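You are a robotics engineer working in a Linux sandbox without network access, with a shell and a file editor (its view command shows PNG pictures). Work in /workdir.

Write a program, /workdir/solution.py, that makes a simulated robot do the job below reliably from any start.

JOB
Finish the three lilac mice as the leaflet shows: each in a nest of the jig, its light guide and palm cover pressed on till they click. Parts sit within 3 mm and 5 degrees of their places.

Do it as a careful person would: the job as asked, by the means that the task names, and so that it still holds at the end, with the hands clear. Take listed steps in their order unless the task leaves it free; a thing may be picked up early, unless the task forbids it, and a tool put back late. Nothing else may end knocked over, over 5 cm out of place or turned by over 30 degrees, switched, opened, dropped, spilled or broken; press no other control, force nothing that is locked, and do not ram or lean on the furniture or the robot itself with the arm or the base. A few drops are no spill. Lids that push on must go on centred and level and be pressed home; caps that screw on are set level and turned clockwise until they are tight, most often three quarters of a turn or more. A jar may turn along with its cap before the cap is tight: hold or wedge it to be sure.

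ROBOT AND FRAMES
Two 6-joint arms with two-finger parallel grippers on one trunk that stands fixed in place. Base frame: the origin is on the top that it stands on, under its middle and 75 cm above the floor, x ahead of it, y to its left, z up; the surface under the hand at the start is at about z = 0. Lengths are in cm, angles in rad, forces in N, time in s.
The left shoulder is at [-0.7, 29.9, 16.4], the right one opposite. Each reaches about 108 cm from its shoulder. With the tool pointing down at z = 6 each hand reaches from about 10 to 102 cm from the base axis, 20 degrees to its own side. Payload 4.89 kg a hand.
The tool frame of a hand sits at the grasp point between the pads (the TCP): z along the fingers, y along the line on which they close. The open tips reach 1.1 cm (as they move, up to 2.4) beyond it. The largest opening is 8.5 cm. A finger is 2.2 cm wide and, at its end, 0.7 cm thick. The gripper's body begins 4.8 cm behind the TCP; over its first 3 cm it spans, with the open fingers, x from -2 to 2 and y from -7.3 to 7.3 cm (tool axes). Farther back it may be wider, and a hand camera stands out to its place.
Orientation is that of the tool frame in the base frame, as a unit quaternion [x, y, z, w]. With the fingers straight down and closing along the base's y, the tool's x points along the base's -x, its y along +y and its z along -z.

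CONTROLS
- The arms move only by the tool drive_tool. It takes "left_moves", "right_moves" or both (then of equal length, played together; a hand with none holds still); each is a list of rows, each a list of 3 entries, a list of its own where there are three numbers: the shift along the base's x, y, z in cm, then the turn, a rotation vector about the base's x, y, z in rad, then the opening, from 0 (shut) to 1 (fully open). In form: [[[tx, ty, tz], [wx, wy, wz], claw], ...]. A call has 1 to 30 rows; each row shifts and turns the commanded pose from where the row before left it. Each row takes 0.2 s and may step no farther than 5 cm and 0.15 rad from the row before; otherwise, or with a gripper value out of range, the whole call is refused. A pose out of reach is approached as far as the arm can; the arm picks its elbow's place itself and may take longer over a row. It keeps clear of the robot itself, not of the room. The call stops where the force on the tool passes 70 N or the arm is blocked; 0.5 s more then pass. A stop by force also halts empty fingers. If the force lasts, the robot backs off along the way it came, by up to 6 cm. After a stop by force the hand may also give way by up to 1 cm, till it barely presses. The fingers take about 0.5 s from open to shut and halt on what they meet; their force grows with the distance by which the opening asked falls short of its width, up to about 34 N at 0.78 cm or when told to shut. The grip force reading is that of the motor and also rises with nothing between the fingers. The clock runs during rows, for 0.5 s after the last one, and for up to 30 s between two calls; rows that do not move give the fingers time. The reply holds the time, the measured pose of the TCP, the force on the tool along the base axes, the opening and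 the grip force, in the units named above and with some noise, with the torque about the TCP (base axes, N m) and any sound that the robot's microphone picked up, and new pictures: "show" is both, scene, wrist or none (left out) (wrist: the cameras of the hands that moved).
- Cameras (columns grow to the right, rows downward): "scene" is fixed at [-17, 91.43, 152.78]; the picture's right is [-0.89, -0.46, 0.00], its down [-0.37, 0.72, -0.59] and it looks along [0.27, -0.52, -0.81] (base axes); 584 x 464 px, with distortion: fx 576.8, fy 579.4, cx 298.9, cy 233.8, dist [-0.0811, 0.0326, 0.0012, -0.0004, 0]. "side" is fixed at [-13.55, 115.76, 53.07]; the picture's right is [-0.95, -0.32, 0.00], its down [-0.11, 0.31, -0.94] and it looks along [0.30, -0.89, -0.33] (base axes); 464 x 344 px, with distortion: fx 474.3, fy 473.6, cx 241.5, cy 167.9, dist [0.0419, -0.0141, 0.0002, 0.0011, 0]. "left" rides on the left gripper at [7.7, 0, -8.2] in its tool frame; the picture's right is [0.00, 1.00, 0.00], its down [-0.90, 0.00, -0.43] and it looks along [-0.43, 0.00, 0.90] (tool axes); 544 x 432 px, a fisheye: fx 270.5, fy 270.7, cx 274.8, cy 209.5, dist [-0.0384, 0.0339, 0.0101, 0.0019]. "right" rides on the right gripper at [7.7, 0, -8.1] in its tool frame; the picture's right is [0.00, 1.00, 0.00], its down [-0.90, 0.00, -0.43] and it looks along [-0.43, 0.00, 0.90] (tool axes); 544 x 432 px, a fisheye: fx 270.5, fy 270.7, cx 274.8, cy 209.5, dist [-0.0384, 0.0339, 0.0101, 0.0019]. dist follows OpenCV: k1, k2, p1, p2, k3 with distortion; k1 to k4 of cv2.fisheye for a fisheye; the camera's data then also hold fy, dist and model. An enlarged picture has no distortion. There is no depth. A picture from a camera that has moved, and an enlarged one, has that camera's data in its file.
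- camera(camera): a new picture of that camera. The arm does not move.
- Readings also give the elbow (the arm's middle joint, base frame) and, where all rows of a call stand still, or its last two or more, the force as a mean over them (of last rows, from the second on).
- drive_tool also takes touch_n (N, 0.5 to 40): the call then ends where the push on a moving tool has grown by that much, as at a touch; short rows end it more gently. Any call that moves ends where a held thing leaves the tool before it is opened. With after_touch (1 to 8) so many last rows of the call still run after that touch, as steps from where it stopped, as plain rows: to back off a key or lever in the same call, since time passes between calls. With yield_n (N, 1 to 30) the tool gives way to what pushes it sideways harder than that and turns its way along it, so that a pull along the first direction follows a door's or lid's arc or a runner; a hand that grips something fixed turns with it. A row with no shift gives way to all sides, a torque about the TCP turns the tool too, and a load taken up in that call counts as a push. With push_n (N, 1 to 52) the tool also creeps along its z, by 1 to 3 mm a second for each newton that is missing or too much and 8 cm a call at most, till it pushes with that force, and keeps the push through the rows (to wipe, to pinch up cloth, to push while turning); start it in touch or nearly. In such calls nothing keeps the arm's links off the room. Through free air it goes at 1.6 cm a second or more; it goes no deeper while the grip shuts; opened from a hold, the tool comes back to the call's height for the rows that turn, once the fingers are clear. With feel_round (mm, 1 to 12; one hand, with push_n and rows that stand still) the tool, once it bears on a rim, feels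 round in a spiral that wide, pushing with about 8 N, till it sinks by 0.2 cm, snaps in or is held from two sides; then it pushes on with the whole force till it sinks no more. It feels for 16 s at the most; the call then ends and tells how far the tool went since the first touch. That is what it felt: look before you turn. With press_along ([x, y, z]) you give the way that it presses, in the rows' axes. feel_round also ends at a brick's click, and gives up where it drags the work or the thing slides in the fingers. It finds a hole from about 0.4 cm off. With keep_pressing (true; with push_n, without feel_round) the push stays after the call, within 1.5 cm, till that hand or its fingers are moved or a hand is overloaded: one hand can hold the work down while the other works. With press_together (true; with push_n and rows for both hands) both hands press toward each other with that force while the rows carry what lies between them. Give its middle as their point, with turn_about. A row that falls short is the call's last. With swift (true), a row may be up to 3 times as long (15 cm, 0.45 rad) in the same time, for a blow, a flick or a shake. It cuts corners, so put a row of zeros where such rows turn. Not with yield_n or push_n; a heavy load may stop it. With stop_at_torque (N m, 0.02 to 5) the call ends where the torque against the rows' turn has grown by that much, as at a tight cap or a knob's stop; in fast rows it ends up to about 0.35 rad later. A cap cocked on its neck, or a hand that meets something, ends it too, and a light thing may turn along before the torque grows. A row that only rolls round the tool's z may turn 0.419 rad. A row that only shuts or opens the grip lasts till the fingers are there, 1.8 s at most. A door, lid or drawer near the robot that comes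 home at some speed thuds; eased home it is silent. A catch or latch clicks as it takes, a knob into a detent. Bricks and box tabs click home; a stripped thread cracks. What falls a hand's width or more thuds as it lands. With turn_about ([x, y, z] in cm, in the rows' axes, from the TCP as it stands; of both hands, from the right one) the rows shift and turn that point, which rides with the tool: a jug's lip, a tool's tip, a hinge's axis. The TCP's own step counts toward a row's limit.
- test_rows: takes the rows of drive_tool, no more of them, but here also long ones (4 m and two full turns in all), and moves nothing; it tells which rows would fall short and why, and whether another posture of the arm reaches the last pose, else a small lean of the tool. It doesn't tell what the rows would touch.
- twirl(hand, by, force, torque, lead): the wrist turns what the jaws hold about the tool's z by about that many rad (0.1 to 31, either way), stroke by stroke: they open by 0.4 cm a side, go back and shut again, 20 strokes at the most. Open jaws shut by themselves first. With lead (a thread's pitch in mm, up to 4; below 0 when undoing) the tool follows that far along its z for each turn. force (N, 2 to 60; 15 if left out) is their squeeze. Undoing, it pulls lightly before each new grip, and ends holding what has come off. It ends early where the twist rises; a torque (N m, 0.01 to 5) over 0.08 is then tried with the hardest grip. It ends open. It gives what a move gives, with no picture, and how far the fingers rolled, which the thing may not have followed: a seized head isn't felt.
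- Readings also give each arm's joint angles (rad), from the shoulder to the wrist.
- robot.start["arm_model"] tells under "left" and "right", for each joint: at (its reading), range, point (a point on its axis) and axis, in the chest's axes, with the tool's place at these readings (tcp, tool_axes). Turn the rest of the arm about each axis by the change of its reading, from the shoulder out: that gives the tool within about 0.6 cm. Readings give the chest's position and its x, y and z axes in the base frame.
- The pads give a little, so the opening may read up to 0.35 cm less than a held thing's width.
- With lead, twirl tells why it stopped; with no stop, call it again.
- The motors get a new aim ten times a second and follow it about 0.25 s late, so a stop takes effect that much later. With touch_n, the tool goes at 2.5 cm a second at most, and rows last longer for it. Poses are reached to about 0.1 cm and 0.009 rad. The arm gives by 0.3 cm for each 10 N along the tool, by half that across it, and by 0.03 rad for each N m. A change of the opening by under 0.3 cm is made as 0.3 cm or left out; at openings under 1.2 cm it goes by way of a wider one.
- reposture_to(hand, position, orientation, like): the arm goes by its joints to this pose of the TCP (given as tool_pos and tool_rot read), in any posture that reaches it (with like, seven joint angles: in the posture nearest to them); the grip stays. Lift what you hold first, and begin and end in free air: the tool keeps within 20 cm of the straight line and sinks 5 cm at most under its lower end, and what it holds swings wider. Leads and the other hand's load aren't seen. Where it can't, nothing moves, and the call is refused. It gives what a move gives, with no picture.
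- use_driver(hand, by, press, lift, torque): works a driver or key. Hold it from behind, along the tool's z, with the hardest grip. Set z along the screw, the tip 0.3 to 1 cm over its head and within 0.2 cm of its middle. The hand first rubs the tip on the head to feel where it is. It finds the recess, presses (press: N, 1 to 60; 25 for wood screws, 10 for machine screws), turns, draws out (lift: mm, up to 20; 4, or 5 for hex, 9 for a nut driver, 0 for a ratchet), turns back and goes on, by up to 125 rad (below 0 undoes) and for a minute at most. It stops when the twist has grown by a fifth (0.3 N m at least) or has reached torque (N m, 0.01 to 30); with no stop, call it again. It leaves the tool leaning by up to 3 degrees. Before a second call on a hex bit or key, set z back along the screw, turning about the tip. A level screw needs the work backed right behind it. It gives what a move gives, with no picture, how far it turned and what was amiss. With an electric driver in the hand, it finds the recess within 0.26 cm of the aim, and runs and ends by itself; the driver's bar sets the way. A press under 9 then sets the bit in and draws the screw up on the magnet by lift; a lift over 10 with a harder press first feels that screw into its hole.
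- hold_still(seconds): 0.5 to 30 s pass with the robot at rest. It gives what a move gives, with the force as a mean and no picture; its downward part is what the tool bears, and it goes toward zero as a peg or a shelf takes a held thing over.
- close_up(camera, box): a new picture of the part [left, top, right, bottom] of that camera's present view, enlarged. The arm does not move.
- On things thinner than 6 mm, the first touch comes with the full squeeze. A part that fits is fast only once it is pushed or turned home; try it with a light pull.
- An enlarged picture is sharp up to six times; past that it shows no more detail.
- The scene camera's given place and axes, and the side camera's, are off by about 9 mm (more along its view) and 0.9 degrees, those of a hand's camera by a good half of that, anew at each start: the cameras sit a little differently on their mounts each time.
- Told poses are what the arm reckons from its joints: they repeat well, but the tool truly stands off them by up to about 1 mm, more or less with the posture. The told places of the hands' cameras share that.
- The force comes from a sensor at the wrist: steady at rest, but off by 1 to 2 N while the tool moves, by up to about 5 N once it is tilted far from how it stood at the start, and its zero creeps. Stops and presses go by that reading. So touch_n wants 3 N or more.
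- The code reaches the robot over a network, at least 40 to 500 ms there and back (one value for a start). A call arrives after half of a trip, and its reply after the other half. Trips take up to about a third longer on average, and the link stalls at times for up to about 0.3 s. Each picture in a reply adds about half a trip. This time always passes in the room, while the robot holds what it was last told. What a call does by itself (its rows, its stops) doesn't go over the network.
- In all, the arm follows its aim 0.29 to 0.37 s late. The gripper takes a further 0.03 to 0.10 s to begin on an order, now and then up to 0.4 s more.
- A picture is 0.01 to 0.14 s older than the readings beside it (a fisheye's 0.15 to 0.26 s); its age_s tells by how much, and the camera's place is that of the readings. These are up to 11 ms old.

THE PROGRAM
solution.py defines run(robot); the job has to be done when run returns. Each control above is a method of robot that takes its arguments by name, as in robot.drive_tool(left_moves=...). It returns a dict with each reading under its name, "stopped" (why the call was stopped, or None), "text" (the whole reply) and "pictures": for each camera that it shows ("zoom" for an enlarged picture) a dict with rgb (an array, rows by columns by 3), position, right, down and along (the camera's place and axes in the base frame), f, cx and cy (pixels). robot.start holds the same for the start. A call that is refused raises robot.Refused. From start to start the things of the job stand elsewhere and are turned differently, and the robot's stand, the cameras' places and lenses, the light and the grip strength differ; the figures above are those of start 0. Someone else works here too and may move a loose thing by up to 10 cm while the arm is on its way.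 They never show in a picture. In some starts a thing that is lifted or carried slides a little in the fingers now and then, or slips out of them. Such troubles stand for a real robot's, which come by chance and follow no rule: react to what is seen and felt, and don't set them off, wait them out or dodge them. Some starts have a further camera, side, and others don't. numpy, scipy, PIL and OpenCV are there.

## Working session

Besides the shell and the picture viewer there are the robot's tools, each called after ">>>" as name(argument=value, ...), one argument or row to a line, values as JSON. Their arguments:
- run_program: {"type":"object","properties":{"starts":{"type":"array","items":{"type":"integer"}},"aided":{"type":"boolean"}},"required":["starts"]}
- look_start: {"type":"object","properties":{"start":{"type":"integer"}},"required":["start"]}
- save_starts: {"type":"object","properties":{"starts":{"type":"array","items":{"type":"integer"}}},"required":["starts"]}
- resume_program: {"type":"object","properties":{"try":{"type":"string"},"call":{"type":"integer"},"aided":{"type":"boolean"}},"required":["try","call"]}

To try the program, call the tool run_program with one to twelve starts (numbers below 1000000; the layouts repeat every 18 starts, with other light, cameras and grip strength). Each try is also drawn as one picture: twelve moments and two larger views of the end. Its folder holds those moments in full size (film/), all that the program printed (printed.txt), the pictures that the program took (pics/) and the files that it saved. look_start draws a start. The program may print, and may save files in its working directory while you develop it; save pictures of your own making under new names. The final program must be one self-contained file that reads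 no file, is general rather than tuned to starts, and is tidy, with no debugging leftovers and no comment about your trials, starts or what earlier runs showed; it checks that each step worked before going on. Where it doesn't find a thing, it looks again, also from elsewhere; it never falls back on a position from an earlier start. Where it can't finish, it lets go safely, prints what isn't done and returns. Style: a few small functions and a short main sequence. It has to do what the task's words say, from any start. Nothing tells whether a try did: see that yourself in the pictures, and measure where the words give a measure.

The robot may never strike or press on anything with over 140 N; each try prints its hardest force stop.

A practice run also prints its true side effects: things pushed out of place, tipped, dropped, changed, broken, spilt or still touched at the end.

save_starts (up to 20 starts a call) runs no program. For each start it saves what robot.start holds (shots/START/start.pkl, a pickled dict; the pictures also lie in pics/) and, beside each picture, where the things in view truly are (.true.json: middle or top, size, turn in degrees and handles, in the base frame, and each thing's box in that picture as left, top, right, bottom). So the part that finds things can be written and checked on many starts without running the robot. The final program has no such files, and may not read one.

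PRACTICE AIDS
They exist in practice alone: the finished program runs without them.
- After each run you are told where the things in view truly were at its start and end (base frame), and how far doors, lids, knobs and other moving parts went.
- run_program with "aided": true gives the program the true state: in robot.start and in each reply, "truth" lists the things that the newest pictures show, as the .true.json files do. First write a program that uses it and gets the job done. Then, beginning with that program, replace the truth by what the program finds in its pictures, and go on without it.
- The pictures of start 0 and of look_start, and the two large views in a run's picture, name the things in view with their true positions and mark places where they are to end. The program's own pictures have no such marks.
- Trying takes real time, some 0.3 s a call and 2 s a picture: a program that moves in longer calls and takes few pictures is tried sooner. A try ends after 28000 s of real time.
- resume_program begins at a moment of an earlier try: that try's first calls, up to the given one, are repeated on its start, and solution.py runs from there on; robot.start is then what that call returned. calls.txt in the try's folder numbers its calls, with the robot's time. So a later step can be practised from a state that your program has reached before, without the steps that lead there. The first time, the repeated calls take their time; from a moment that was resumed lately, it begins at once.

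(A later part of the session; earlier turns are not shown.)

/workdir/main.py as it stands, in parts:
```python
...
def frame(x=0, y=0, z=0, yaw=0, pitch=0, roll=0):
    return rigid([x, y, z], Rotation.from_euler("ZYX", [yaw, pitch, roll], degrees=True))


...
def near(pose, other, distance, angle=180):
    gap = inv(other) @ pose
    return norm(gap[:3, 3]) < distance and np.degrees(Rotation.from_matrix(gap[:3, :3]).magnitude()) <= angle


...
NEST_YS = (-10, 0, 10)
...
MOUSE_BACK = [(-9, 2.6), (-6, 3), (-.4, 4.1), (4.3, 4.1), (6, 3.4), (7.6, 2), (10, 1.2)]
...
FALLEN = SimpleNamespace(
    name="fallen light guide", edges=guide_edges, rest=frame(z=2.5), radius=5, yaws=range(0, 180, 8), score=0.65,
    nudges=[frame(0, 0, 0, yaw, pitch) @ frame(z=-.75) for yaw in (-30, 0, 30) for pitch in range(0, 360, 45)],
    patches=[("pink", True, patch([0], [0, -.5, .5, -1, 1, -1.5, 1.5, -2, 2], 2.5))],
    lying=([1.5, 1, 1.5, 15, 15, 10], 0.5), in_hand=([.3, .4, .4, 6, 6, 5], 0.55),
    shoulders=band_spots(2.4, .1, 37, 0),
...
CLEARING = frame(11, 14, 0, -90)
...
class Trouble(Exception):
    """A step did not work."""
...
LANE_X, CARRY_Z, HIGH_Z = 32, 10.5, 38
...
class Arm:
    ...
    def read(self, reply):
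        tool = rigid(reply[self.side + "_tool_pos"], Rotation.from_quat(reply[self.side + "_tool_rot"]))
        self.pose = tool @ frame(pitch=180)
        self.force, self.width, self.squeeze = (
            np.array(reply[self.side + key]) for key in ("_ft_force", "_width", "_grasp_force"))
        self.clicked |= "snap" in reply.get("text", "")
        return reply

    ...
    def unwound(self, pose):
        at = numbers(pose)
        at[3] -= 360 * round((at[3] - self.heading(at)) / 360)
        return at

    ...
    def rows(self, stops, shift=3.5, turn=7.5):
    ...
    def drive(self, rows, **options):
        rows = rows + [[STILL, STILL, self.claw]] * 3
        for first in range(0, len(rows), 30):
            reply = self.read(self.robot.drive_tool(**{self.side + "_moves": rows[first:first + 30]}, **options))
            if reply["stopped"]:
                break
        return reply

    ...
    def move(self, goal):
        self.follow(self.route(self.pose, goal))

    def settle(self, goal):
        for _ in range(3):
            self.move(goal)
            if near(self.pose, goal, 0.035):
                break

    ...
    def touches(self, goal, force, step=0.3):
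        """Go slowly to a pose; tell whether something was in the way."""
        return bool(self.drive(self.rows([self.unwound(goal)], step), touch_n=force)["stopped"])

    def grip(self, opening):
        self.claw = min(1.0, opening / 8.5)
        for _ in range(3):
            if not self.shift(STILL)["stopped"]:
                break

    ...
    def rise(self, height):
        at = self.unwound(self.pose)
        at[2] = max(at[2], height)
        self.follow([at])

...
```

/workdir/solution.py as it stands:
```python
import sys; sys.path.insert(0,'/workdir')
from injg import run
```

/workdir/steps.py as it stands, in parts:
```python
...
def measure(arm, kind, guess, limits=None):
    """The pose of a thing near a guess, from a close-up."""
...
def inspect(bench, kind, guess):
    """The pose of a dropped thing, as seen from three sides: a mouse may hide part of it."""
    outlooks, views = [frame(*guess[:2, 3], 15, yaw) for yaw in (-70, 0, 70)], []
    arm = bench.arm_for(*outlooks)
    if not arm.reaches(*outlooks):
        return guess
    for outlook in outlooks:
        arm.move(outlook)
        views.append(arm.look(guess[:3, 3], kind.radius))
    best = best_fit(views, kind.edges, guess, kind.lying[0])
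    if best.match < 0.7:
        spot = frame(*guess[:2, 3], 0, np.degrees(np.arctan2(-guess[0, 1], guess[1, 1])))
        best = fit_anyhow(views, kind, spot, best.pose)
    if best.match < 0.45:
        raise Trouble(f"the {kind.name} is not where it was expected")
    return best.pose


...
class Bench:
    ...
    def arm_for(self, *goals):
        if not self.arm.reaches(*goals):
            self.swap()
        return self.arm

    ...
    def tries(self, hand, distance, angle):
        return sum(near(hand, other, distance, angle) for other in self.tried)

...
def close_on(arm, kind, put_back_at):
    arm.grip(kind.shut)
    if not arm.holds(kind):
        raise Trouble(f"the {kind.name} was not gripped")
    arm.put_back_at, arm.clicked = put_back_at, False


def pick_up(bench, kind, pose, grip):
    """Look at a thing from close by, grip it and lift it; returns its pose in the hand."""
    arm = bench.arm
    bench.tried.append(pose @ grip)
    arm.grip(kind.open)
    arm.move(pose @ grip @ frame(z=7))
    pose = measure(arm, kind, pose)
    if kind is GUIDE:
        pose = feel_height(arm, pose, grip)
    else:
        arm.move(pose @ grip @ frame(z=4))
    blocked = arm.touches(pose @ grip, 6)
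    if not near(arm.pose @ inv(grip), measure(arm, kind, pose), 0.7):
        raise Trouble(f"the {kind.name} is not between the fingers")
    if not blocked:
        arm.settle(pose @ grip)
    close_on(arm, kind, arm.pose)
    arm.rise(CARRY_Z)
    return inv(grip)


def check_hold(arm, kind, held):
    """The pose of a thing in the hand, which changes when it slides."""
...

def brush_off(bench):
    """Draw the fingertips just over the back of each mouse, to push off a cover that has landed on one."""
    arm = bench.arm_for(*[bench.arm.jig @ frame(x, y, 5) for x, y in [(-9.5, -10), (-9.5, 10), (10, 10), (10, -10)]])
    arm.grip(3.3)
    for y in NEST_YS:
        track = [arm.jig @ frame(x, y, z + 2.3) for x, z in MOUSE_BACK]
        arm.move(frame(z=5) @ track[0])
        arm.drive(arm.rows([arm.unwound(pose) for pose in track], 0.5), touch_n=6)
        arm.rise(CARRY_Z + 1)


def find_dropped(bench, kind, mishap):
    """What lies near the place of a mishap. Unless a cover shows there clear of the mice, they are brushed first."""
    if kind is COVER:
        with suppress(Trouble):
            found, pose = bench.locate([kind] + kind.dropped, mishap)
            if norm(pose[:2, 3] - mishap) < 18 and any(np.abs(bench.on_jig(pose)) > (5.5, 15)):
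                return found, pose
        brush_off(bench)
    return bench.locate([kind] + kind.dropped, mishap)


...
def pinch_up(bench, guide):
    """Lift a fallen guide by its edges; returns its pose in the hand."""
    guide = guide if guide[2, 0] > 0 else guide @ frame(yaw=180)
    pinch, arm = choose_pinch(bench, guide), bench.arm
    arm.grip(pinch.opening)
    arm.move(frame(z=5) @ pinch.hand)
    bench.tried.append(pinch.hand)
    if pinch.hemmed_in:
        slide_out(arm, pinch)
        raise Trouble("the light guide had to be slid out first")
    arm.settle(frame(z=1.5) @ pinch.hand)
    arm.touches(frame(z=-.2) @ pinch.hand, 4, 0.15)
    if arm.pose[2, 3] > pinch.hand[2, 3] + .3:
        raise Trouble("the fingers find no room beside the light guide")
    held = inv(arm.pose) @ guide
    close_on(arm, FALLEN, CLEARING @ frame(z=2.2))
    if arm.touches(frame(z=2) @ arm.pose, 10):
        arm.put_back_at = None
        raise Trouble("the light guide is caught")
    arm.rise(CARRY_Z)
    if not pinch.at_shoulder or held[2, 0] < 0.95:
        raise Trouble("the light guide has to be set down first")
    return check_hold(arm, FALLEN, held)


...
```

```bash
cd /workdir && cat arm.py; cat res.py plain.py injg.py lg.sh pts.sh; cat spy.py
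```

```text
# ---------------------------------------------------------------- an arm

class Trouble(Exception):
    """A step did not work."""


class OutOfReach(Trouble):
    """Neither arm can take a thing in the way that was asked."""


LANE_X, CARRY_Z, HIGH_Z = 32, 10.5, 38
WRIST_LENGTH, WRIST_OFFSET = 27, 13.3
STILL = [0, 0, 0]


class Arm:
    def __init__(self, robot, side):
        self.robot, self.side, self.sign = robot, side, 1 if side == "left" else -1
        self.base = np.add(robot.start["chest position"], robot.start["arm_model"][side]["point"][0])[:2]
        self.clicked = False
        self.read(robot.start)
        self.lens = robot.start["pictures"][side]
        self.eye = inv(self.pose) @ rigid(self.pose[:3, 3], camera_axes(self.lens))
        self.mount = inv(self.pose @ self.eye) @ rigid(self.lens["position"], camera_axes(self.lens))
        self.balance, self.claw, self.parked = np.ones(3), 1.0, False
        self.jig = self.put_back_at = None

    def read(self, reply):
        tool = rigid(reply[self.side + "_tool_pos"], Rotation.from_quat(reply[self.side + "_tool_rot"]))
        self.pose = tool @ frame(pitch=180)
        self.force, self.width, self.squeeze = (
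            np.array(reply[self.side + key]) for key in ("_ft_force", "_width", "_grasp_force"))
        self.clicked |= "snap" in reply.get("text", "")
        return reply

    def heading(self, at):
        """The yaw at which the last joint is in the middle of its range."""
        x, y = place(frame(*at), [0, 0, WRIST_LENGTH])[:2] - self.base
        return np.degrees(np.arctan2(y, x) + self.sign * np.arcsin(min(1, WRIST_OFFSET / np.hypot(x, y))))

    def unwound(self, pose):
        at = numbers(pose)
        at[3] -= 360 * round((at[3] - self.heading(at)) / 360)
        return at

    def route(self, start, goal):
        """Way points that keep long moves, and their turning, in the free lane between the robot and the leaflet."""
        start, goal = self.unwound(start), self.unwound(goal)
        if norm(goal[:2] - start[:2]) < 12 and abs(goal[3] - start[3]) < 45:
            return [goal]
        stops = [np.r_[x, at[1], max(at[2], CARRY_Z), at[3:]]
                 for at, x in ((start, start[0]), (start, LANE_X), (goal, LANE_X), (goal, goal[0]))]
        for at in stops[1:3]:
            at[3] = np.clip(at[3], self.heading(at) - 165, self.heading(at) + 165)
        return stops + [goal]

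    def rows(self, stops, shift=3.5, turn=7.5):
        track = [self.unwound(self.pose)]
        for stop in stops:
            gap = np.abs(stop - track[-1])
            count = int(np.ceil(max(norm(gap[:3]) / shift, gap[3:].sum() / turn, 1)))
            track += list(np.linspace(track[-1], stop, count + 1)[1:])
        poses = [frame(*at) for at in track]
        return [[(b - a)[:3, 3].tolist(), Rotation.from_matrix(b[:3, :3] @ a[:3, :3].T).as_rotvec().tolist(), self.claw]
                for a, b in zip(poses, poses[1:])]

    def reaches(self, *goals):
        stops = [stop for a, b in zip((self.pose,) + goals, goals) for stop in self.route(a, b)]
        for turn in (45, 90):
            rows = self.rows(stops, 100, turn)
            if len(rows) <= 30:
                break
        try:
            return "fall short" not in self.robot.test_rows(**{self.side + "_moves": rows})["text"]
        except self.robot.Refused:
            return False

    def drive(self, rows, **options):
        rows = rows + [[STILL, STILL, self.claw]] * 3
        for first in range(0, len(rows), 30):
            reply = self.read(self.robot.drive_tool(**{self.side + "_moves": rows[first:first + 30]}, **options))
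            if reply["stopped"]:
                break
        return reply

    def follow(self, stops):
        reply = self.drive(self.rows(stops))
        if reply["stopped"] or not near(self.pose, frame(*stops[-1]), 1, 5):
            raise Trouble(f"the {self.side} arm did not arrive: {reply['stopped'] or 'out of reach'}")

    def move(self, goal):
        self.follow(self.route(self.pose, goal))

    def settle(self, goal):
        for _ in range(3):
            self.move(goal)
            if near(self.pose, goal, 0.035):
                break

    def shift(self, by):
        return self.drive([[list(by), STILL, self.claw]])

    def touches(self, goal, force, step=0.3):
        """Go slowly to a pose; tell whether something was in the way."""
        return bool(self.drive(self.rows([self.unwound(goal)], step), touch_n=force)["stopped"])

    def grip(self, opening):
        self.claw = min(1.0, opening / 8.5)
        for _ in range(3):
            if not self.shift(STILL)["stopped"]:
                break

    def holds(self, kind):
        return self.squeeze > 1.5 and kind.width[0] < self.width < kind.width[1]

    def rise(self, height):
        at = self.unwound(self.pose)
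        at[2] = max(at[2], height)
        self.follow([at])

    def swing(self, angles):
        return [np.r_[place(frame(*self.base, HIGH_Z, angle), [40, 0, 0]), angle / 2, 0, 0]
                for angle in np.multiply(self.sign, angles)]

    def park(self):
        """Swing the arm round to its own side, where the other one has the whole table."""
        if not self.parked:
            with suppress(Trouble):
                self.rise(HIGH_Z)
            self.move(frame(*self.swing([0])[0]))
            self.follow(self.swing([40, 80, 120]))
            self.parked = True

    def unpark(self):
        if self.parked:
            self.follow(self.swing([80, 40, 0]))
            self.parked = False

    def look(self, centre=None, radius=None):
        """The whole picture of the hand's camera, or a close-up of what lies round a point."""
        if centre is None:
            picture = self.robot.camera(camera=self.side)["pictures"][self.side]
        else:
            camera = self.pose @ self.eye @ self.mount
            pixel = project(self.lens, camera, centre)
            half = max(46, self.lens["f"] * np.arctan2(radius, norm(centre - camera[:3, 3])))
            size = np.array(self.lens["rgb"].shape[1::-1]) - 1
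            box = np.r_[np.clip(pixel - half, 0, size - 92), np.clip(pixel + half, 92, size)]
            picture = self.robot.close_up(camera=self.side, box=[int(edge) for edge in box])["pictures"]["zoom"]
        return View(picture, rigid(self.pose[:3, 3], camera_axes(picture)) @ self.mount, self.balance)
"""dev: go on from a logged moment, as after a mishap"""
import devrun, main as M, numpy as np, glob, re, pickle
def where(start):
    def hit(l):
        m=re.search(r" t ([\d.]+) p (\[.*?\])",l)
        return m and abs(float(m[1])-start['time'])<.35 and min(np.linalg.norm(np.subtract(eval(m[2]),start[h+'_tool_pos'])) for h in ('left','right'))<.3
    for f in sorted(glob.glob('/workdir/runs/*/spy.txt')):
        item=None
        for l in open(f):
            w=l.split()
            if len(w)>1 and w[1]=='ITEM': item=(int(w[0]),' '.join(w[2:-1]),int(w[-1]))
            if item and hit(l): return f[:-7],item
def f(R,more=0,mishap=True):
    d,(n,name,y)=where(R.start); b=devrun.restore(R,f'{d}bench{n}.pkl'); R.note('FROM',d,n,name,y)
    b.tried=[]; b.vacated=getattr(b,'vacated',{})
    if b.arm.pose[0,3]<0: b.arm,b.spare=b.spare,b.arm
    for a in (b.arm,b.spare): a.put_back_at=None; a.claw=float(np.clip(a.width/8.5,0,1)) if a.squeeze<1.5 else 0.; a.parked=a.pose[0,3]<0
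    todo=[(k,yy) for k in (M.MOUSE,M.GUIDE,M.COVER) for yy in M.NEST_YS]
    i=[(k.name,yy) for k,yy in todo].index((name,y)); b.done,todo=todo[:i],todo[i:][:1+more]
    b.clear_up(); find0=M.find; st=[mishap]
    def find(bench,kind,y,m):
        if st[0]: m=bench.arm.pose[:2,3]; st[0]=False
        return find0(bench,kind,y,m)
    M.find=find
    for k,yy in todo:
        devrun.save(R,b); R.note('ITEM',k.name,yy); M.install(b,k,yy); M.print('DONE',k.name,yy)
    b.clear_up()
def run(robot,**k): devrun.run(robot,lambda R:f(R,**k))
"""dev: the real run(), logged, with the bench saved at each item"""
import devrun, main as M
def f(R):
    inst=M.install
    def install(b,kind,y):
        devrun.save(R,b); R.note('ITEM',kind.name,y); return inst(b,kind,y)
    M.install=install; M.run(R)
def run(robot): devrun.run(robot,f)
"""dev: whole job, guides dropped anywhere on the way, covers over the mice"""
import devrun, main as M, inject, injc
def f(R):
    st=dict(n=0); injc.arm_drops(R,None,st,1,seed=5); inst=M.install
    def install(b,kind,y): st['n']=0; return inst(b,kind,y)
    M.install=install
    inject.f(R,P={'light guide':.7},N=1)
def run(robot): devrun.run(robot,f)
#!/bin/bash
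# lg.sh RUN from to
awk -v a=$2 -v b=$3 '$1>=a && $1<=b' runs/$1*/spy.txt | grep -v "test every" | sed 's/  */ /g; s/\[ /[/g; s/ \]/]/g; s/stopped in row/STOP/; s/the force on the tool changed by as much.*/touch/; s/(right hand)://; s/(left hand)://' | sed "s,stops so far: [0-9]*\, the hardest at [0-9]* N,," | cut -c1-${4:-150}
#!/bin/bash
# pts.sh RUN : resume points (calls.txt numbers) of the first trouble of each item
python3 - $1 <<'PY'
import sys,re
d='runs/'+sys.argv[1]; C=[l for l in open(d+'/calls.txt')]; t=0; item=''; first=False; o=[]
for l in open(d+'/spy.txt'):
    m=re.search(r" t ([\d.]+) p",l)
    if m: t=float(m[1])
    if ' ITEM ' in l: item=' '.join(l.split()[2:]); first=True
    if 'PRINT' in l and first:
        first=False; c=min((c for c in C if 'drive_tool' in c),key=lambda c:abs(float(re.findall(r"[\d.]+",c)[-1])-t)); o.append(f"{item}: {c.split()[0]}")
print(sys.argv[1],'; '.join(o))
PY
import pickle,time,numpy as np
class Spy:
    """records pictures and short notes of every call"""
    def __init__(s,r): s._r=r; s.start=r.start; s.Refused=r.Refused; s.pics=[]; s.n=0; s.truth=r.start.get('truth'); s.f=open('spy.txt','w'); s.tag=''; s.last=r.start
    def note(s,*a): print(s.n,*a,file=s.f,flush=True)
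    def __getattr__(s,name):
        def call(**k):
            s.n+=1; r=getattr(s._r,name)(**k)
            if name=='test_rows': s.note('  test',r['text'][:150].replace('\n',' ')); return r
            if 'left_tool_pos' in r: s.last=r
            if r.get('truth'): s.truth=r['truth']
            for c,p in (r.get('pictures') or {}).items(): s.pics.append(dict(n=s.n,h=k.get('camera',c),pic=p,truth=r.get('truth'),tag=s.tag,reply={a:b for a,b in s.last.items() if a not in('pictures','text','truth','arm_model')}))
            if name=='drive_tool':
                h='left' if 'left_moves' in k else 'right'
                extra=' '.join(l for l in r['text'].split('\n') if not l.startswith(('left_','right_','chest','time','left joints','right joints','truth')))
                s.note('  ',h[0],len(k[h+'_moves']),{a:b for a,b in k.items() if 'moves' not in a} or '','t',r['time'],'p',r[h+'_tool_pos'],'F',r[h+'_ft_force'],'w',r[h+'_width'],'g',r[h+'_grasp_force'],extra[:160])
            return r
        return call
    def dump(s): pickle.dump(s.pics,open('log.pkl','wb'))
```

```bash
cd /workdir && ./lg.sh 067_start370 500 700 170 | grep -E " [MRIP] |PRINT|STOP|ITEM|DROP" | head -90; ./pts.sh 067_start370; ./pts.sh 067_start372; ./pts.sh 067_start373; cat devrun.py sh2.py pm.py; df -h /workdir | tail -1
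```

```text
505 M pick_up r cover #88 m=1.00 at [45.59 -42.6 1.57 3.59] d [-0.07 0.05 -0.05 -0.17 0.01 0.03]
508 M pick_up r cover #89 m=0.99 at [45.58 -42.62 1.56 3.59] d [-0.01 -0.02 -0. -0.01 0.05 -0.]
515 DROP [3.5 -10. 9.5]
515 PRINT Trying again: INJECTED.
522 M find r cover #90 m=0.25 NONE at [41.27 -20.17 3.24 1.58] d [-0.25 -0.14 -0.2 1.55 -0.82 -1.35]
527 R r palm c #92 m=[0.41 0.29] NONE at [39.94 -18.49 1.52 28.55 -9.28 2.1]
528 R r palm c #93 m=[0.98 0.71] at [37.77 -43.34 1.85 1.7 -9.5 0.76]
532 r 30 {'touch_n': 6} t 889.9 p [34.91, -20.06, 7.0] F [-0.4, -0.5, 0.6] w 3.32 g 0.0 STOP 28  touch
546 R r palm c #95 m=[0.43 0.36] NONE at [40.03 -18.45 1.62 29.29 -10.07 1.96]
547 R r palm c #96 m=[0.98 0.77] at [37.73 -43.36 1.82 1.87 -9.74 1.03]
551 M pick_up r cover #97 m=1.00 at [37.76 -43.48 1.57 0.84] d [-0.02 -0.13 -0.25 -1.03 0.8 -1.21]
554 M pick_up r cover #98 m=1.00 at [37.76 -43.48 1.55 0.85] d [-0.01 -0. -0.02 0.01 0.03 0.04]
562 M check_hold r cover #99 m=0.82 at [41.64 -20.06 5.84 -0.32] d [0.03 0.01 0.04 0.01 0.2 0.06]
563 M seated r mouse #100 m=0.79 at [37.55 -20.26 0.99 0.08] d [-0.09 -0.23 -0.02 0.05 -0.14 -0.05]
567 r 12 {'touch_n': 4} t 970.8 p [40.48, -20.07, 5.42] F [1.2, 1.5, 1.6] w 6.56 g 33.6 STOP 4  touch
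573 M seated r mouse #101 m=0.77 at [37.55 -20.25 1. 0.17] d [-0.09 -0.22 -0. 0.14 -0.29 0.25]
574 M seated r cover #102 m=1.00 at [42.09 -19.97 3.73 -4.43] d [0.68 0.28 0.28 -4.66 10.85 1.35]
574 PRINT Trying again: the palm cover lies askew.
581 M find r cover #103 m=1.00 at [42.09 -19.94 3.72 -4.46] d [0.57 0.08 0.29 -4.49 10.54 1.54]
585 M pick_up r cover #104 m=1.00 at [42.08 -19.97 3.73 -4.41] d [-0.01 -0.02 0.01 0.05 -0.09 -0.03]
588 M pick_up r cover #105 m=0.99 at [42.07 -19.94 3.71 -4.43] d [-0.01 0.02 -0.03 -0.03 0.1 0.19]
596 M check_hold r cover #106 m=0.85 at [41.44 -20.14 5.93 -0.62] d [-0.05 -0.01 0.04 -0.47 -0.2 -0.16]
597 M seated r mouse #107 m=0.80 at [37.52 -20.26 0.98 0.14] d [-0.12 -0.23 -0.02 0.11 -0.31 0.17]
601 r 12 {'touch_n': 4} t 1018.3 p [40.53, -20.03, 5.39] F [0.9, 1.6, 2.6] w 6.56 g 32.8 STOP 4  touch
607 M seated r mouse #108 m=0.77 at [37.54 -20.22 1. 0.17] d [-0.1 -0.19 -0. 0.14 -0.24 0.28]
608 M seated r cover #109 m=1.00 at [42.07 -19.69 3.72 -4.43] d [0.66 0.53 0.27 -4.67 11.92 -3.82]
608 PRINT Trying again: the palm cover lies askew.
615 M find r cover #110 m=1.00 at [42.08 -19.71 3.7 -4.41] d [0.56 0.32 0.26 -4.45 11.6 -3.6]
620 M pick_up r cover #111 m=0.72 at [42.08 -19.73 3.69 -4.25] d [0. -0.01 -0.01 0.14 -0.27 -0.27]
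623 M pick_up r cover #112 m=0.72 at [42.1 -19.71 3.68 -3.97] d [0.03 0.01 -0.01 0.38 1.5 0.82]
631 M check_hold r cover #113 m=0.67 at [41.54 -20. 5.84 0.24] d [-0.01 -0. 0.02 0.14 0.65 0.11]
632 M seated r mouse #114 m=0.30 NONE at [37.05 -19.57 1.35 8.72] d [-0.59 0.46 0.34 8.69 -9.74 0.7]
636 r 12 {'touch_n': 4} t 1074.6 p [40.47, -20.02, 5.63] F [0.7, 0.7, -0.2] w 6.56 g 32.7 STOP 3  touch
642 M seated r mouse #115 m=0.58 NONE at [37.06 -20.26 1. 0.16] d [-0.58 -0.23 -0.01 0.13 -5.97 0.06]
643 M seated r cover #116 m=0.97 at [42.51 -19.7 3.65 -2.45] d [1.1 0.52 0.2 -2.66 5.98 3.79]
643 PRINT Trying again: the palm cover lies askew.
651 M find r cover #117 m=1.00 at [42.5 -19.69 3.64 -2.41] d [0.98 0.34 0.21 -2.44 6.25 4.35]
656 M pick_up r cover #118 m=0.85 at [42.56 -19.7 3.65 -2.49] d [0.05 -0. 0.01 -0.09 0.06 -0.25]
659 M pick_up r cover #119 m=0.82 at [42.53 -19.69 3.6 -2.43] d [-0.03 -0. -0.05 -0.01 0.92 0.41]
667 M check_hold r cover #120 m=0.63 at [41.55 -20. 5.8 -0.] d [0.02 -0. 0.01 0.14 -0.09 -0.1]
668 M seated r mouse #121 m=0.30 NONE at [37.32 -19.68 1.41 6.83] d [-0.32 0.35 0.41 6.8 -8.88 1.67]
672 r 12 {'touch_n': 4} t 1137.4 p [40.45, -20.08, 5.5] F [0.5, 0.6, 0.2] w 6.56 g 32.4 STOP 4  touch
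678 M seated r mouse #122 m=0.58 NONE at [36.97 -20.29 0.95 -0.06] d [-0.67 -0.26 -0.05 -0.09 -6.29 -0.48]
679 M seated r cover #123 m=0.89 at [42.06 -19.74 3.7 -4.09] d [0.65 0.49 0.24 -4.32 11.08 -3.27]
679 PRINT Trying again: the palm cover lies askew.
687 M find r cover #124 m=1.00 at [42.07 -19.73 3.7 -4.21] d [0.55 0.3 0.26 -4.25 11.47 -2.81]
691 M pick_up r cover #125 m=1.00 at [42.05 -19.72 3.71 -4.15] d [-0.02 0.01 0.01 0.06 -0.06 -0.14]
694 M pick_up r cover #126 m=0.99 at [42.04 -19.72 3.68 -4.24] d [-0.01 -0.01 -0.03 -0.08 0.13 0.1]
067_start370 mouse -10: 70; light guide 0: 365; light guide 10: 409; palm cover -10: 515; palm cover 0: 1068; palm cover 10: 1191
067_start372 mouse 10: 124; light guide -10: 178; light guide 0: 278; light guide 10: 392; palm cover -10: 542; palm cover 0: 827; palm cover 10: 971
067_start373 mouse 10: 154; light guide -10: 211; light guide 0: 398; light guide 10: 555; palm cover -10: 1032; palm cover 0: 1141; palm cover 10: 1241
"""dev wrapper: logs every measurement against the truth"""
import numpy as np, traceback, pickle, time
import main
from spy import Spy
np.set_printoptions(suppress=True,linewidth=200,precision=2)
KEY={'overturned mouse':'lilac mouse','tipped palm cover':'cover','fallen light guide':'guide','mouse':'lilac mouse','light guide':'guide','palm cover':'cover'}
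def wrap(robot):
    R=Spy(robot); st={}
    look0,fit0,meas0,cal0=main.Arm.look,main.best_fit,main.measure,main.calibrate
    def look(a,*x,**k):
        v=look0(a,*x,**k); R.pics[-1].update(pose=v.pose.copy(),balance=a.balance,hand=a.pose.copy()); return v
    def fit(*a,**k):
        st['f']=fit0(*a,**k); st.setdefault('all',[]).append(st['f']); return st['f']
    def cal(arm,jig):
        cal0(arm,jig); R.note('CAL',arm.side,main.numbers(jig),main.numbers(arm.jig),arm.balance)
    def measure(arm,kind,guess,*a,**k):
        p=None
        try:
            p=meas0(arm,kind,guess,*a,**k); return p
        finally:
            b=st['f']; n=main.numbers(b.pose)
            R.pics[-1].update(kind=kind.name,guess=guess,fit=b.pose,match=b.match,tag=traceback.extract_stack()[-2].name)
            s=f"M {R.pics[-1]['tag']} {arm.side[0]} {kind.name[-5:]} #{len(R.pics)-1} m={b.match:.2f} {'' if p is not None else 'NONE'} at {n[:4]} d {main.numbers(np.linalg.inv(guess)@b.pose)}"
            T=[t for t in (R.truth or []) if KEY.get(kind.name,'?') in t['name'] and 'size' in t]
            if T:
                c=main.place(b.pose,[0,0,1.9 if kind.name=='mouse' else 0]); t=min(T,key=lambda t:np.linalg.norm(c-t['centre']))
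                s+=f" err {c-t['centre']} {(n[3]-t['yaw']-90+180)%360-180:.1f} tilt {t['tilt']}"
            R.note(s)
    rec0=main.recognise
    def recognise(arm,kinds,spot):
        st['all']=[]; p=rec0(arm,kinds,spot)
        k,b=max(zip(kinds,st['all'][-len(kinds):]),key=lambda kb:kb[1].match+.06*(kb[0] is kinds[0]))
        R.pics[-1].update(kind=k.name,guess=spot,fit=b.pose,match=b.match,tag='recognise')
        T=[t for t in (R.truth or []) if KEY.get(k.name,'?') in t['name'] and 'size' in t]; c=b.pose[:3,3]
        t=min(T,key=lambda t:np.linalg.norm(c-t['centre'])) if T else None
        R.note(f"R {arm.side[0]} {k.name[:6]} #{len(R.pics)-1} m={np.array([x.match for x in st['all']])} {'' if p else 'NONE'} at {main.numbers(b.pose)}",*((t['centre'],t['tilt']) if t else ()))
        return p
    main.recognise=recognise
    ins0,cp0=main.inspect,main.choose_pinch
    def inspect(arm,*a):
        st['f']=None
        try: return ins0(arm,*a)
        finally:
            b=st['f']; kind=a[0] if len(a)>1 else main.FALLEN
            if b:
                p=b.pose
                for e in R.pics[-3:]: e.update(kind=kind.name,guess=a[-1],fit=p,match=b.match,tag='inspect')
                T=[t for t in (R.truth or []) if KEY[kind.name] in t['name'] and 'size' in t]; t=min(T,key=lambda t:np.linalg.norm(p[:3,3]-t['centre'])) if T else None
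                R.note(f"I #{len(R.pics)-2} m={b.match:.2f} at {main.numbers(p)} up {p[2,0]:.2f}",*(('err',p[:3,3]-t['centre'],t['tilt']) if t else ()))
    def cp(b,g):
        p=cp0(b,g); R.note(f"P room {p.room:.2f} level {p.level:.2f} open {p.opening:.1f} sh {p.at_shoulder} hem {p.hemmed_in} hand {main.numbers(p.hand)[:4]}"); return p
    main.inspect,main.choose_pinch=inspect,cp
    def pr(*a): R.note('PRINT',*a); ('INJECTED' in str(a) or 'first' in str(a)) or print(R.n,' '.join(map(str,a)).replace('Trying again: ','').replace('the ','').replace('light ','').replace(' where it was expected',' there').replace('arm did not arrive','')[:52])
    main.Arm.look,main.best_fit,main.measure,main.calibrate,main.print=look,fit,measure,cal,pr
    return R
def run(robot,f=None):
    R=wrap(robot); t=time.time()
    try: (f or main.run)(R)
    except Exception: s=traceback.format_exc(); R.note(s); print(s[-120:])
    finally: R.dump(); print('calls',R.n,'pics',len(R.pics),'t',R.last['time'],'real',round(time.time()-t))

def save(R,b,name=None):
    rs=b.arm.robot; b.arm.robot=b.spare.robot=None; done,b.done=b.done,[]
    pickle.dump(b,open(name or f'bench{R.n}.pkl','wb')); b.arm.robot=b.spare.robot=rs; b.done=done; R.note('SAVED')
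def restore(R,path):
    b=pickle.load(open(path,'rb'))
    for a in (b.arm,b.spare): a.robot=R; a.read(R.start)
    return b
"""python3 sh2.py cols scale run:idx,idx ..."""
from show import *
ims,lab=[],[]
for a in sys.argv[3:]:
    r,I=a.split(':'); L=load(r.replace('s','_start')+'/../'+'' if False else r.replace('s','_start')) if False else pickle.load(open(f"/workdir/runs/{r.replace('s','_start')}/log.pkl",'rb'))
    for i in map(int,I.split(',')): ims.append(draw(L[i])); lab.append(f"{r[3:]} {i} {L[i].get('tag','')} {L[i].get('match',0):.2f}")
mont(ims,'v/a.png',int(sys.argv[1]),float(sys.argv[2]),lab)
import sys,glob
from PIL import Image, ImageDraw
run,cols,W=sys.argv[1],int(sys.argv[2]),int(sys.argv[3]); ids=[int(i) for i in sys.argv[4].split(',')]
fs=[f for i in ids for f in glob.glob(f'/workdir/runs/{run}/pics/{i:03d}_*.png')]
H=int(W*.85)
im=Image.new('RGB',(W*cols,H*((len(fs)+cols-1)//cols)))
for i,f in enumerate(fs):
    a=Image.open(f).convert('RGB'); s=min(W/a.width,H/a.height); a=a.resize((int(a.width*s),int(a.height*s)),Image.LANCZOS); im.paste(a,(i%cols*W,i//cols*H)); ImageDraw.Draw(im).text((i%cols*W+3,i//cols*H+3),f.split('/')[-1],fill=(255,255,0))
im.save('/workdir/v/a.png')
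/dev/vda        252G  7.1G   75G   9% /
```

```bash
cd /workdir && python3 sh2.py 4 0.6 067s370:90,91,92,94,95,100,102,103 && python3 -c "
from PIL import Image; print(Image.open('v/a.png').size)"
```

```text
(1304, 652)
```

View /workdir/v/a.png

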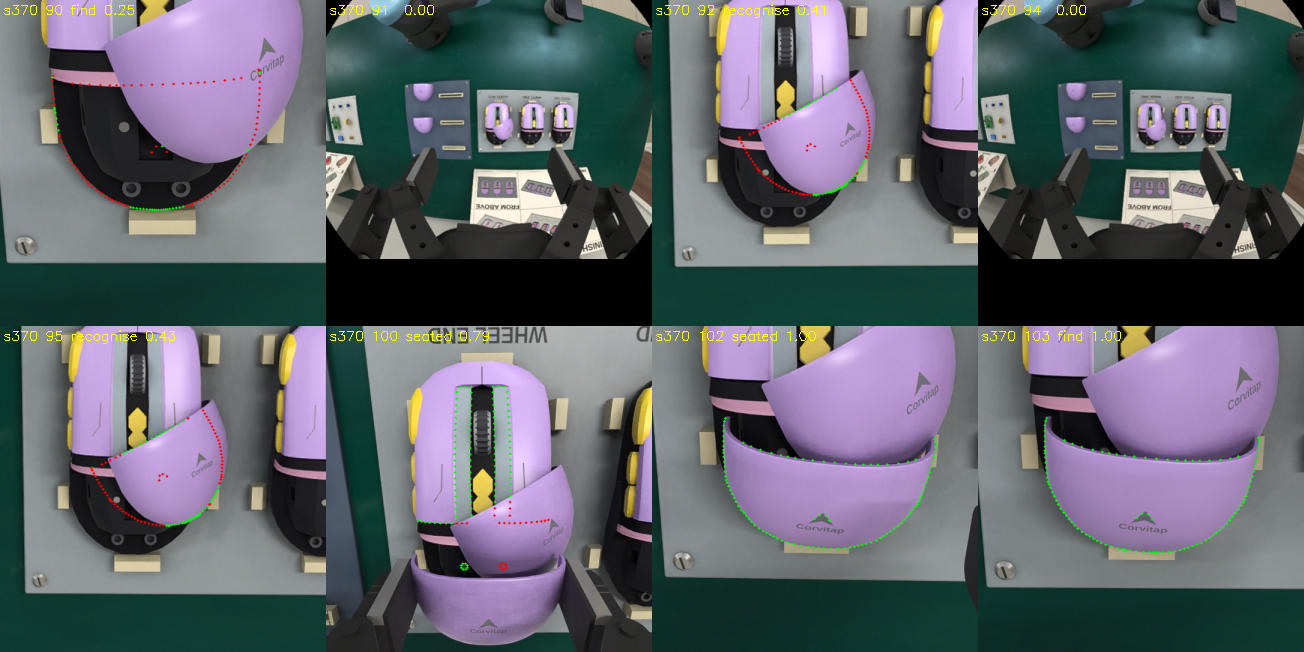

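```bash
cd /workdir && ./lg.sh 067_start372 535 620 170 | grep -E " [MRIP] |PRINT|STOP|ITEM|DROP" | head -50; echo; ./lg.sh 067_start373 550 1030 150 | grep -E " [IP] |PRINT|STOP|ITEM|DROP" | head -90
```

```text
535 M pick_up r cover #136 m=1.00 at [44.3 -43.02 1.53 29.55] d [-0.01 0.03 -0. 0.01 0.07 -0.02]
542 DROP [-5. -13.4 9.5]
542 PRINT Trying again: INJECTED.
551 R r tipped #138 m=[0.26 1.] at [29.91 -29.81 -0.17 24.67 13.32 177.94]
559 I #140 m=1.00 at [29.91 -29.55 1.7 27.5 -7. -9.35] up 0.12
563 M pick_up r cover #142 m=1.00 at [29.93 -29.54 1.67 27.62] d [0.02 0. -0.03 0.07 -0.28 -0.28]
565 r 17 {'touch_n': 6} t 1019.5 p [28.83, -29.81, 3.14] F [0.8, -0.1, 1.6] w 7.52 g 0.2 STOP 14  touch
566 M pick_up r cover #143 m=1.00 at [29.91 -29.54 1.62 27.49] d [-0.02 0.02 -0.04 -0.1 0.19 0.01]
566 PRINT Trying again: the palm cover is not between the fingers.
575 R r palm c #145 m=[1. 1.] at [29.96 -29.59 1.72 27.65 -7.57 -9.68]
580 M pick_up r cover #146 m=0.98 at [29.9 -29.57 1.68 27.59] d [-0.05 0.05 -0.02 -0.01 0.31 -0.03]
582 r 17 {'touch_n': 6} t 1048.1 p [28.8, -29.91, 3.16] F [0.6, -0.2, 1.5] w 7.52 g 0.0 STOP 14  touch
583 M pick_up r cover #147 m=0.94 at [29.92 -29.56 1.62 27.39] d [0.02 0.02 -0.06 -0.05 0.88 -0.05]
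583 PRINT Trying again: the palm cover is not between the fingers.
593 R r palm c #149 m=[1. 1.] at [29.95 -29.58 1.67 27.65 -7.56 -9.74]
597 M pick_up r cover #150 m=1.00 at [29.92 -29.56 1.65 27.62] d [-0.02 0.04 -0.01 0.02 0.29 0.07]
599 r 17 {'touch_n': 6} t 1076.5 p [28.83, -29.9, 3.17] F [0.9, -0.2, 1.5] w 7.52 g 0.0 STOP 14  touch
600 M pick_up r cover #151 m=1.00 at [29.91 -29.58 1.64 27.51] d [-0.01 -0.01 -0.02 -0.08 0.2 -0.02]
600 PRINT Trying again: the palm cover is not between the fingers.
609 R r palm c #153 m=[1. 1.] at [29.94 -29.6 1.71 27.64 -7.58 -9.72]
614 M pick_up r cover #154 m=0.98 at [29.92 -29.58 1.66 27.58] d [-0.02 0.04 -0.05 -0.01 0.31 -0.]
616 r 17 {'touch_n': 6} t 1105.0 p [28.82, -29.92, 3.2] F [0.5, -0.7, 1.4] w 7.52 g 0.3 STOP 14  touch
617 M pick_up r cover #155 m=0.96 at [29.94 -29.57 1.64 27.42] d [0.02 -0. -0.02 -0. 0.9 -0.04]
617 PRINT Trying again: the palm cover is not between the fingers.

555 PRINT Trying again: the right arm did not arrive: INJECTED light guide.
575 I #115 m=0.99 at [39.82 14.92 1.2 178.44 -0.24 178.03] up 0.00
576 P room 0.50 level 1.21 open 1.3 sh True hem False hand [39.89 17.32 3.11 88.24]
583 PRINT Trying again: the light guide has to be set down first.
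588 r 30 {'touch_n': 4} t 1119.9 p [11.02, 13.95, 3.35] F [0.6, 0.9, 0.7] w 0.36 g 35.0  STOP 26  touch
604 I #120 m=0.99 at [11.02 16.31 1.2 179.85 0.32 -178.05] up -0.01
605 P room 0.50 level 1.21 open 1.3 sh True hem False hand [11.01 13.91 3.11 -90.41]
613 PRINT Trying again: the light guide has to be set down first.
617 r 30 {'touch_n': 4} t 1186.3 p [11.01, 14.05, 2.9] F [0.5, 0.8, 0.7] w 0.36 g 34.7  STOP 28  touch
633 I #125 m=0.99 at [11.03 16.35 1.22 179.8 0.35 -178.74] up -0.01
634 P room 0.50 level 1.16 open 1.3 sh True hem False hand [11.04 18.75 3.06 90.05]
643 PRINT Trying again: the light guide has to be set down first.
648 r 30 {'touch_n': 4} t 1257.2 p [11.01, 14.01, 3.1] F [0.2, 0.2, 1.1] w 0.36 g 35.2  STOP 27  touch
664 I #130 m=0.97 at [11.01 16.45 1.23 -179.93 0.25 -178.23] up -0.00
665 P room 0.50 level 0.52 open 1.3 sh False hem False hand [11.02 16.42 2.42 -90.03]
672 r 15 {'touch_n': 4} t 1310.5 p [11.0, 16.45, 2.47] F [0.9, 0.8, 1.2] w 1.31 g 0.1  STOP 13  touch
675 PRINT Trying again: the light guide has to be set down first.
679 r 30 {'touch_n': 4} t 1327.9 p [11.01, 14.01, 2.44] F [0.8, 0.8, 0.6] w 0.36 g 35.3  STOP 29  touch
695 I #135 m=0.94 at [11.01 13.96 1.22 179.55 0.47 178.31] up -0.01
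696 P room 0.50 level 0.51 open 1.3 sh False hem False hand [11.02 13.08 2.41 -90.68]
703 r 15 {'touch_n': 4} t 1381.0 p [10.99, 13.1, 2.46] F [0.5, 0.5, 0.1] w 1.37 g 0.1  STOP 13  touch
706 PRINT Trying again: the light guide has to be set down first.
710 r 30 {'touch_n': 4} t 1398.7 p [11.01, 14.09, 2.46] F [0.7, 0.4, 0.5] w 0.36 g 34.6  STOP 30  touch
726 I #140 m=0.99 at [11.03 14.93 1.24 179.33 0.34 177.95] up -0.01
727 P room 0.50 level 1.26 open 1.3 sh True hem False hand [11.06 17.33 3.16 89.6]
736 PRINT Trying again: the light guide has to be set down first.
741 r 30 {'touch_n': 4} t 1470.2 p [11.07, 14.11, 3.0] F [1.2, 0.8, 1.2] w 0.36 g 34.7  STOP 27  touch
757 I #145 m=0.98 at [11.07 16.51 1.19 179.8 0.15 -178.14] up -0.00
758 P room 0.50 level 1.29 open 1.3 sh False hem False hand [11.08 19.86 3.19 89.97]
766 PRINT Trying again: the light guide has to be set down first.
771 r 30 {'touch_n': 4} t 1539.4 p [10.98, 14.02, 3.05] F [0.4, 0.8, 1.1] w 0.36 g 34.8  STOP 27  touch
787 I #150 m=0.99 at [11.03 17.44 1.22 179.44 0.28 179.19] up -0.00
788 P room 0.50 level 1.18 open 1.3 sh True hem False hand [11.01 15.05 3.08 -90.76]
796 PRINT Trying again: the light guide has to be set down first.
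800 r 30 {'touch_n': 4} t 1607.5 p [11.02, 14.1, 2.88] F [0.6, 1.2, 1.4] w 0.36 g 34.6  STOP 28  touch
816 I #155 m=0.99 at [11.04 16.46 1.21 179.44 0.2 179.19] up -0.00
817 P room 0.50 level 1.18 open 1.3 sh True hem False hand [11.07 18.86 3.08 89.59]
826 PRINT Trying again: the light guide has to be set down first.
831 r 30 {'touch_n': 4} t 1678.6 p [11.01, 14.07, 3.28] F [0.8, 0.9, 0.9] w 0.36 g 35.2  STOP 27  touch
847 I #160 m=0.99 at [11.01 16.38 1.21 179.8 0.19 -179.67] up -0.00
848 P room 0.50 level 1.15 open 1.3 sh True hem False hand [11. 13.98 3.05 -90.35]
858 PRINT Trying again: the light guide has to be set down first.
862 r 30 {'touch_n': 4} t 1749.2 p [11.01, 14.04, 2.84] F [0.4, 1.3, 1.5] w 0.36 g 34.9  STOP 28  touch
878 I #165 m=0.91 at [11.01 16.43 1.22 179.91 -0.4 -178.2] up 0.01
879 P room 0.50 level 0.51 open 1.3 sh False hem False hand [11. 16.41 2.41 89.78]
883 r 15 {'touch_n': 4} t 1791.6 p [11.01, 16.46, 2.45] F [0.6, 1.2, 0.7] w 1.37 g 0.1  STOP 13  touch
886 PRINT Trying again: the light guide has to be set down first.
891 r 30 {'touch_n': 4} t 1817.4 p [11.03, 14.09, 2.46] F [0.4, 0.8, 0.8] w 0.36 g 35.1  STOP 29  touch
907 I #170 m=0.94 at [11.02 14.16 1.22 179.78 0.54 178.19] up -0.01
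908 P room 0.50 level 1.22 open 1.3 sh False hem False hand [11. 11.24 3.12 -92.41]
916 PRINT Trying again: the light guide has to be set down first.
920 r 30 {'touch_n': 4} t 1884.7 p [11.06, 14.0, 2.92] F [0.8, 1.1, 1.3] w 0.36 g 35.4  STOP 28  touch
936 I #175 m=0.99 at [11.07 16.93 1.2 179.56 0.22 179.45] up -0.00
937 P room 0.50 level 0.54 open 1.3 sh False hem False hand [11.08 17.84 2.44 89.51]
943 r 15 {'touch_n': 4} t 1929.0 p [11.12, 17.83, 2.47] F [0.5, 1.0, 0.5] w 1.27 g 0.2  STOP 13  touch
946 PRINT Trying again: the light guide has to be set down first.
951 r 30 {'touch_n': 4} t 1954.8 p [11.02, 14.13, 2.44] F [0.5, 0.9, 1.9] w 0.36 g 34.4  STOP 29  touch
967 I #180 m=0.99 at [11.01 14.97 1.2 179.6 0.31 178.17] up -0.01
968 P room 0.50 level 1.11 open 1.3 sh True hem False hand [10.99 12.58 3.01 -90.62]
976 PRINT Trying again: the light guide has to be set down first.
980 r 30 {'touch_n': 4} t 2023.1 p [11.0, 14.03, 2.82] F [0.6, 1.4, 1.2] w 0.36 g 34.9  STOP 28  touch
996 I #185 m=0.97 at [10.99 16.47 1.23 180. 0.31 179.7] up -0.01
997 P room 0.50 level 0.49 open 1.3 sh False hem False hand [10.99 16.48 2.39 -90.11]
1002 r 15 {'touch_n': 4} t 2073.1 p [10.98, 16.5, 2.45] F [0.5, 0.4, 0.5] w 1.23 g 0.1  STOP 13  touch
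1005 PRINT Trying again: the light guide has to be set down first.
1013 PRINT FAILED light guide 10
1013 ITEM palm cover -10
```

```bash
cd /workdir && python3 - <<'EOF'
s=open('steps.py').read()
old='''    blocked = arm.touches(pose @ grip, 6)
    if not near(arm.pose @ inv(grip), measure(arm, kind, pose), 0.7):
        raise Trouble(f"the {kind.name} is not between the fingers")
    if not blocked:
        arm.settle(pose @ grip)
    close_on(arm, kind, arm.pose)
    arm.rise(CARRY_Z)
    return inv(grip)
'''
new='''    blocked = arm.touches(pose @ grip, 6)
    seen = measure(arm, kind, pose)
    if not near(arm.pose, seen @ grip, 3) or not near(arm.pose @ inv(grip), seen, leeway):
        raise Trouble(f"the {kind.name} is not between the fingers")
    if not blocked:
        arm.settle(pose @ grip)
    held = inv(arm.pose) @ pose if blocked else inv(grip)
    close_on(arm, kind, arm.pose)
    arm.rise(CARRY_Z)
    return held
'''
new='''    blocked = arm.touches(pose @ grip, 6)
    if not near(arm.pose @ inv(grip), measure(arm, kind, pose), leeway):
        raise Trouble(f"the {kind.name} is not between the fingers")
    if not blocked:
        arm.settle(pose @ grip)
    held = inv(arm.pose) @ pose if blocked else inv(grip)
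    close_on(arm, kind, arm.pose)
    arm.rise(CARRY_Z)
    return held
'''
assert old in s; s=s.replace(old,new)
old='''    arm = bench.arm
    bench.tried.append(pose @ grip)
    arm.grip(kind.open)
'''
new='''    arm, leeway = bench.arm, min(0.7 + 0.25 * bench.tries(pose @ grip, 1, 180), 1.5)
    bench.tried.append(pose @ grip)
    arm.grip(kind.open)
'''
assert old in s; s=s.replace(old,new)
old='''    close_on(arm, FALLEN, CLEARING @ frame(z=2.2))
'''
new='''    on_edge = held[2, 0] < 0.3
    close_on(arm, FALLEN, CLEARING @ frame(z=2.2, roll=-20 * on_edge))
'''
assert old in s; s=s.replace(old,new)
old=s[s.index('def brush_off'):s.index('def find_dropped')]
new='''def brush_off(bench):
    """Draw the fingertips just over the back of each mouse, to push off a cover that has landed on one."""
    arm = bench.arm_for(*[bench.arm.jig @ frame(x, y, 5) for x, y in [(-9.5, -10), (-9.5, 10), (10, 10), (10, -10)]])
    arm.grip(3.3)
    for y in NEST_YS:
        along = [arm.jig @ frame(x, y, z + 2.3) for x, z in MOUSE_BACK]
        across = [arm.jig @ frame(2, y + side, 6.8) for side in (-4, 2)]
        for track in (along, along[::-1], across):
            arm.move(frame(z=5) @ track[0])
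            caught = arm.drive(arm.rows([arm.unwound(pose) for pose in track], 0.5), touch_n=6)["stopped"]
            arm.rise(CARRY_Z + 1)
            if not caught:
                break


'''
s=s.replace(old,new)
open('steps.py','w').write(s)
EOF
cat core.py arm.py steps.py > main.py; printf "import sys; sys.path.insert(0,'/workdir')\nfrom res import run\n" > solution.py; python3 -c "import main"; sed -n '512,517p' runs/067_start370/calls.txt | cut -c1-120; sed -n '540,544p' runs/067_start372/calls.txt | cut -c1-120; sed -n '553,557p' runs/067_start373/calls.txt | cut -c1-120
```

```text
512 853.5 s drive_tool
513 855.3 s drive_tool
514 859.4 s drive_tool
515 860.9 s drive_tool
516 862.4 s drive_tool
517 863.9 s drive_tool
540 975.1 s drive_tool
541 978.5 s drive_tool
542 980.1 s drive_tool
543 981.8 s drive_tool
544 983.4 s drive_tool
553 1046.4 s drive_tool
554 1050.8 s drive_tool
555 1052.3 s drive_tool
556 1053.9 s drive_tool
557 1055.4 s drive_tool
```

>>> resume_program(
  try="067_start370",
  call=515,
)

```text
start 370: the program ran to its end; ended at 1150 s after 130 calls; force stops 0; side effects: none; picture: runs/068_start370/film.png
truly, at the start (base frame, cm): bare lilac mouse middle [42.6, 18.4, 1.9], turned 89.0 degrees; bare lilac mouse middle [14.1, 10.5, 1.9], turned -99.0 degrees; bare lilac mouse middle [21.8, 36.2, 1.9], turned 137.0 degrees; pink light guide middle [28.8, -33.8, 1.6], turned -90.0 degrees; lilac palm cover middle [27.5, -42.8, 1.6], turned -94.0 degrees; pink light guide middle [37.0, -33.8, 1.6], turned -90.0 degrees; lilac palm cover middle [37.8, -43.5, 1.6], turned -89.0 degrees; pink light guide middle [45.2, -33.8, 1.6], turned -90.0 degrees; lilac palm cover middle [45.7, -42.6, 1.6], turned -86.0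 degrees; leaflet middle [63.3, -7.0, 13.3], turned -92.0 degrees; right mouse button middle [45.2, 16.5, 2.7], turned to -0.0 degrees (shut 0.0, open 1.0); yellow speed button middle [43.6, 18.3, 3.4], slid to -0.0 (shut 0.0, open 0.1); scroll wheel middle [46.1, 18.3, 2.4], turned to -0.0 degrees (shut 0.0, open 360.0); left mouse button middle [45.3, 20.1, 2.7], turned to -0.0 degrees (shut 0.0, open 1.0); brass weight middle [43.0, -80.0, 0.8], turned -90.0 degrees; yellow scroll wheel middle [36.0, -79.5, 1.8], turned -90.0 degrees
truly, at the end (base frame, cm): bare lilac mouse middle [37.7, -20.2, 2.9], turned -91.0 degrees; bare lilac mouse middle [37.6, 0.1, 2.9], turned -90.0 degrees; bare lilac mouse middle [37.7, -9.9, 2.9], turned -90.0 degrees; pink light guide middle [38.6, 0.1, 3.8], turned 90.0 degrees; lilac palm cover middle [27.5, -42.8, 1.6], turned -94.0 degrees; pink light guide middle [38.7, -9.9, 3.8], turned -90.0 degrees; lilac palm cover middle [37.8, -43.5, 1.6], turned -89.0 degrees; pink light guide middle [38.7, -20.2, 3.8], turned -91.0 degrees; lilac palm cover middle [41.5, -20.2, 3.4], turned -90.0 degrees; yellow speed button middle [36.7, -20.1, 4.4], slid to -0.0 (shut 0.0, open 0.1); left mouse button middle [35.0, -21.9, 3.7], turned to -0.0 degrees (shut 0.0, open 1.0); right mouse button middle [35.0, -18.3, 3.7], turned to -0.0 degrees (shut 0.0, open 1.0); yellow thumb button middle [36.4, -23.2, 3.2], slid to -0.0 (shut 0.0, open 0.1); scroll wheel middle [34.2, -20.1, 3.4], turned to -0.9 degrees (shut 0.0, open 360.0); yellow thumb button middle [36.4, -13.0, 3.2], slid to -0.0 (shut 0.0, open 0.1); yellow speed button middle [36.7, -9.9, 4.4], slid to -0.0 (shut 0.0, open 0.1)
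truly, parts that move: right mouse button turns from 0 (shut) to 1 (open) degrees: -0 at the start, -0 to -0 on the way, -0 at the end; yellow speed button slides from 0 (shut) to 1 (open) mm: -0 at the start, -0 to -0 on the way, -0 at the end; scroll wheel turns from 0 (shut) to 360 (open) degrees: -0 at the start, -0.9 to -0 on the way, -0.9 at the end; left mouse button turns from 0 (shut) to 1 (open) degrees: -0 at the start, -0 to -0 on the way, -0 at the end; yellow thumb button slides from 0 (shut) to 1 (open) mm: -0 at the start, -0 to -0 on the way, -0 at the end; left mouse button turns from 0 (shut) to 1 (open) degrees: -0 at the start, -0 to -0 on the way, -0 at the end; scroll wheel turns from 0 (shut) to 360 (open) degrees: -0 at the start, -0 to -0 on the way, -0 at the end; left mouse button turns from 0 (shut) to 1 (open) degrees: -0 at the start, -0 to -0 on the way, -0 at the end
126 DONE palm cover -10
calls 130 pics 19 t 1150.2 real 206
```

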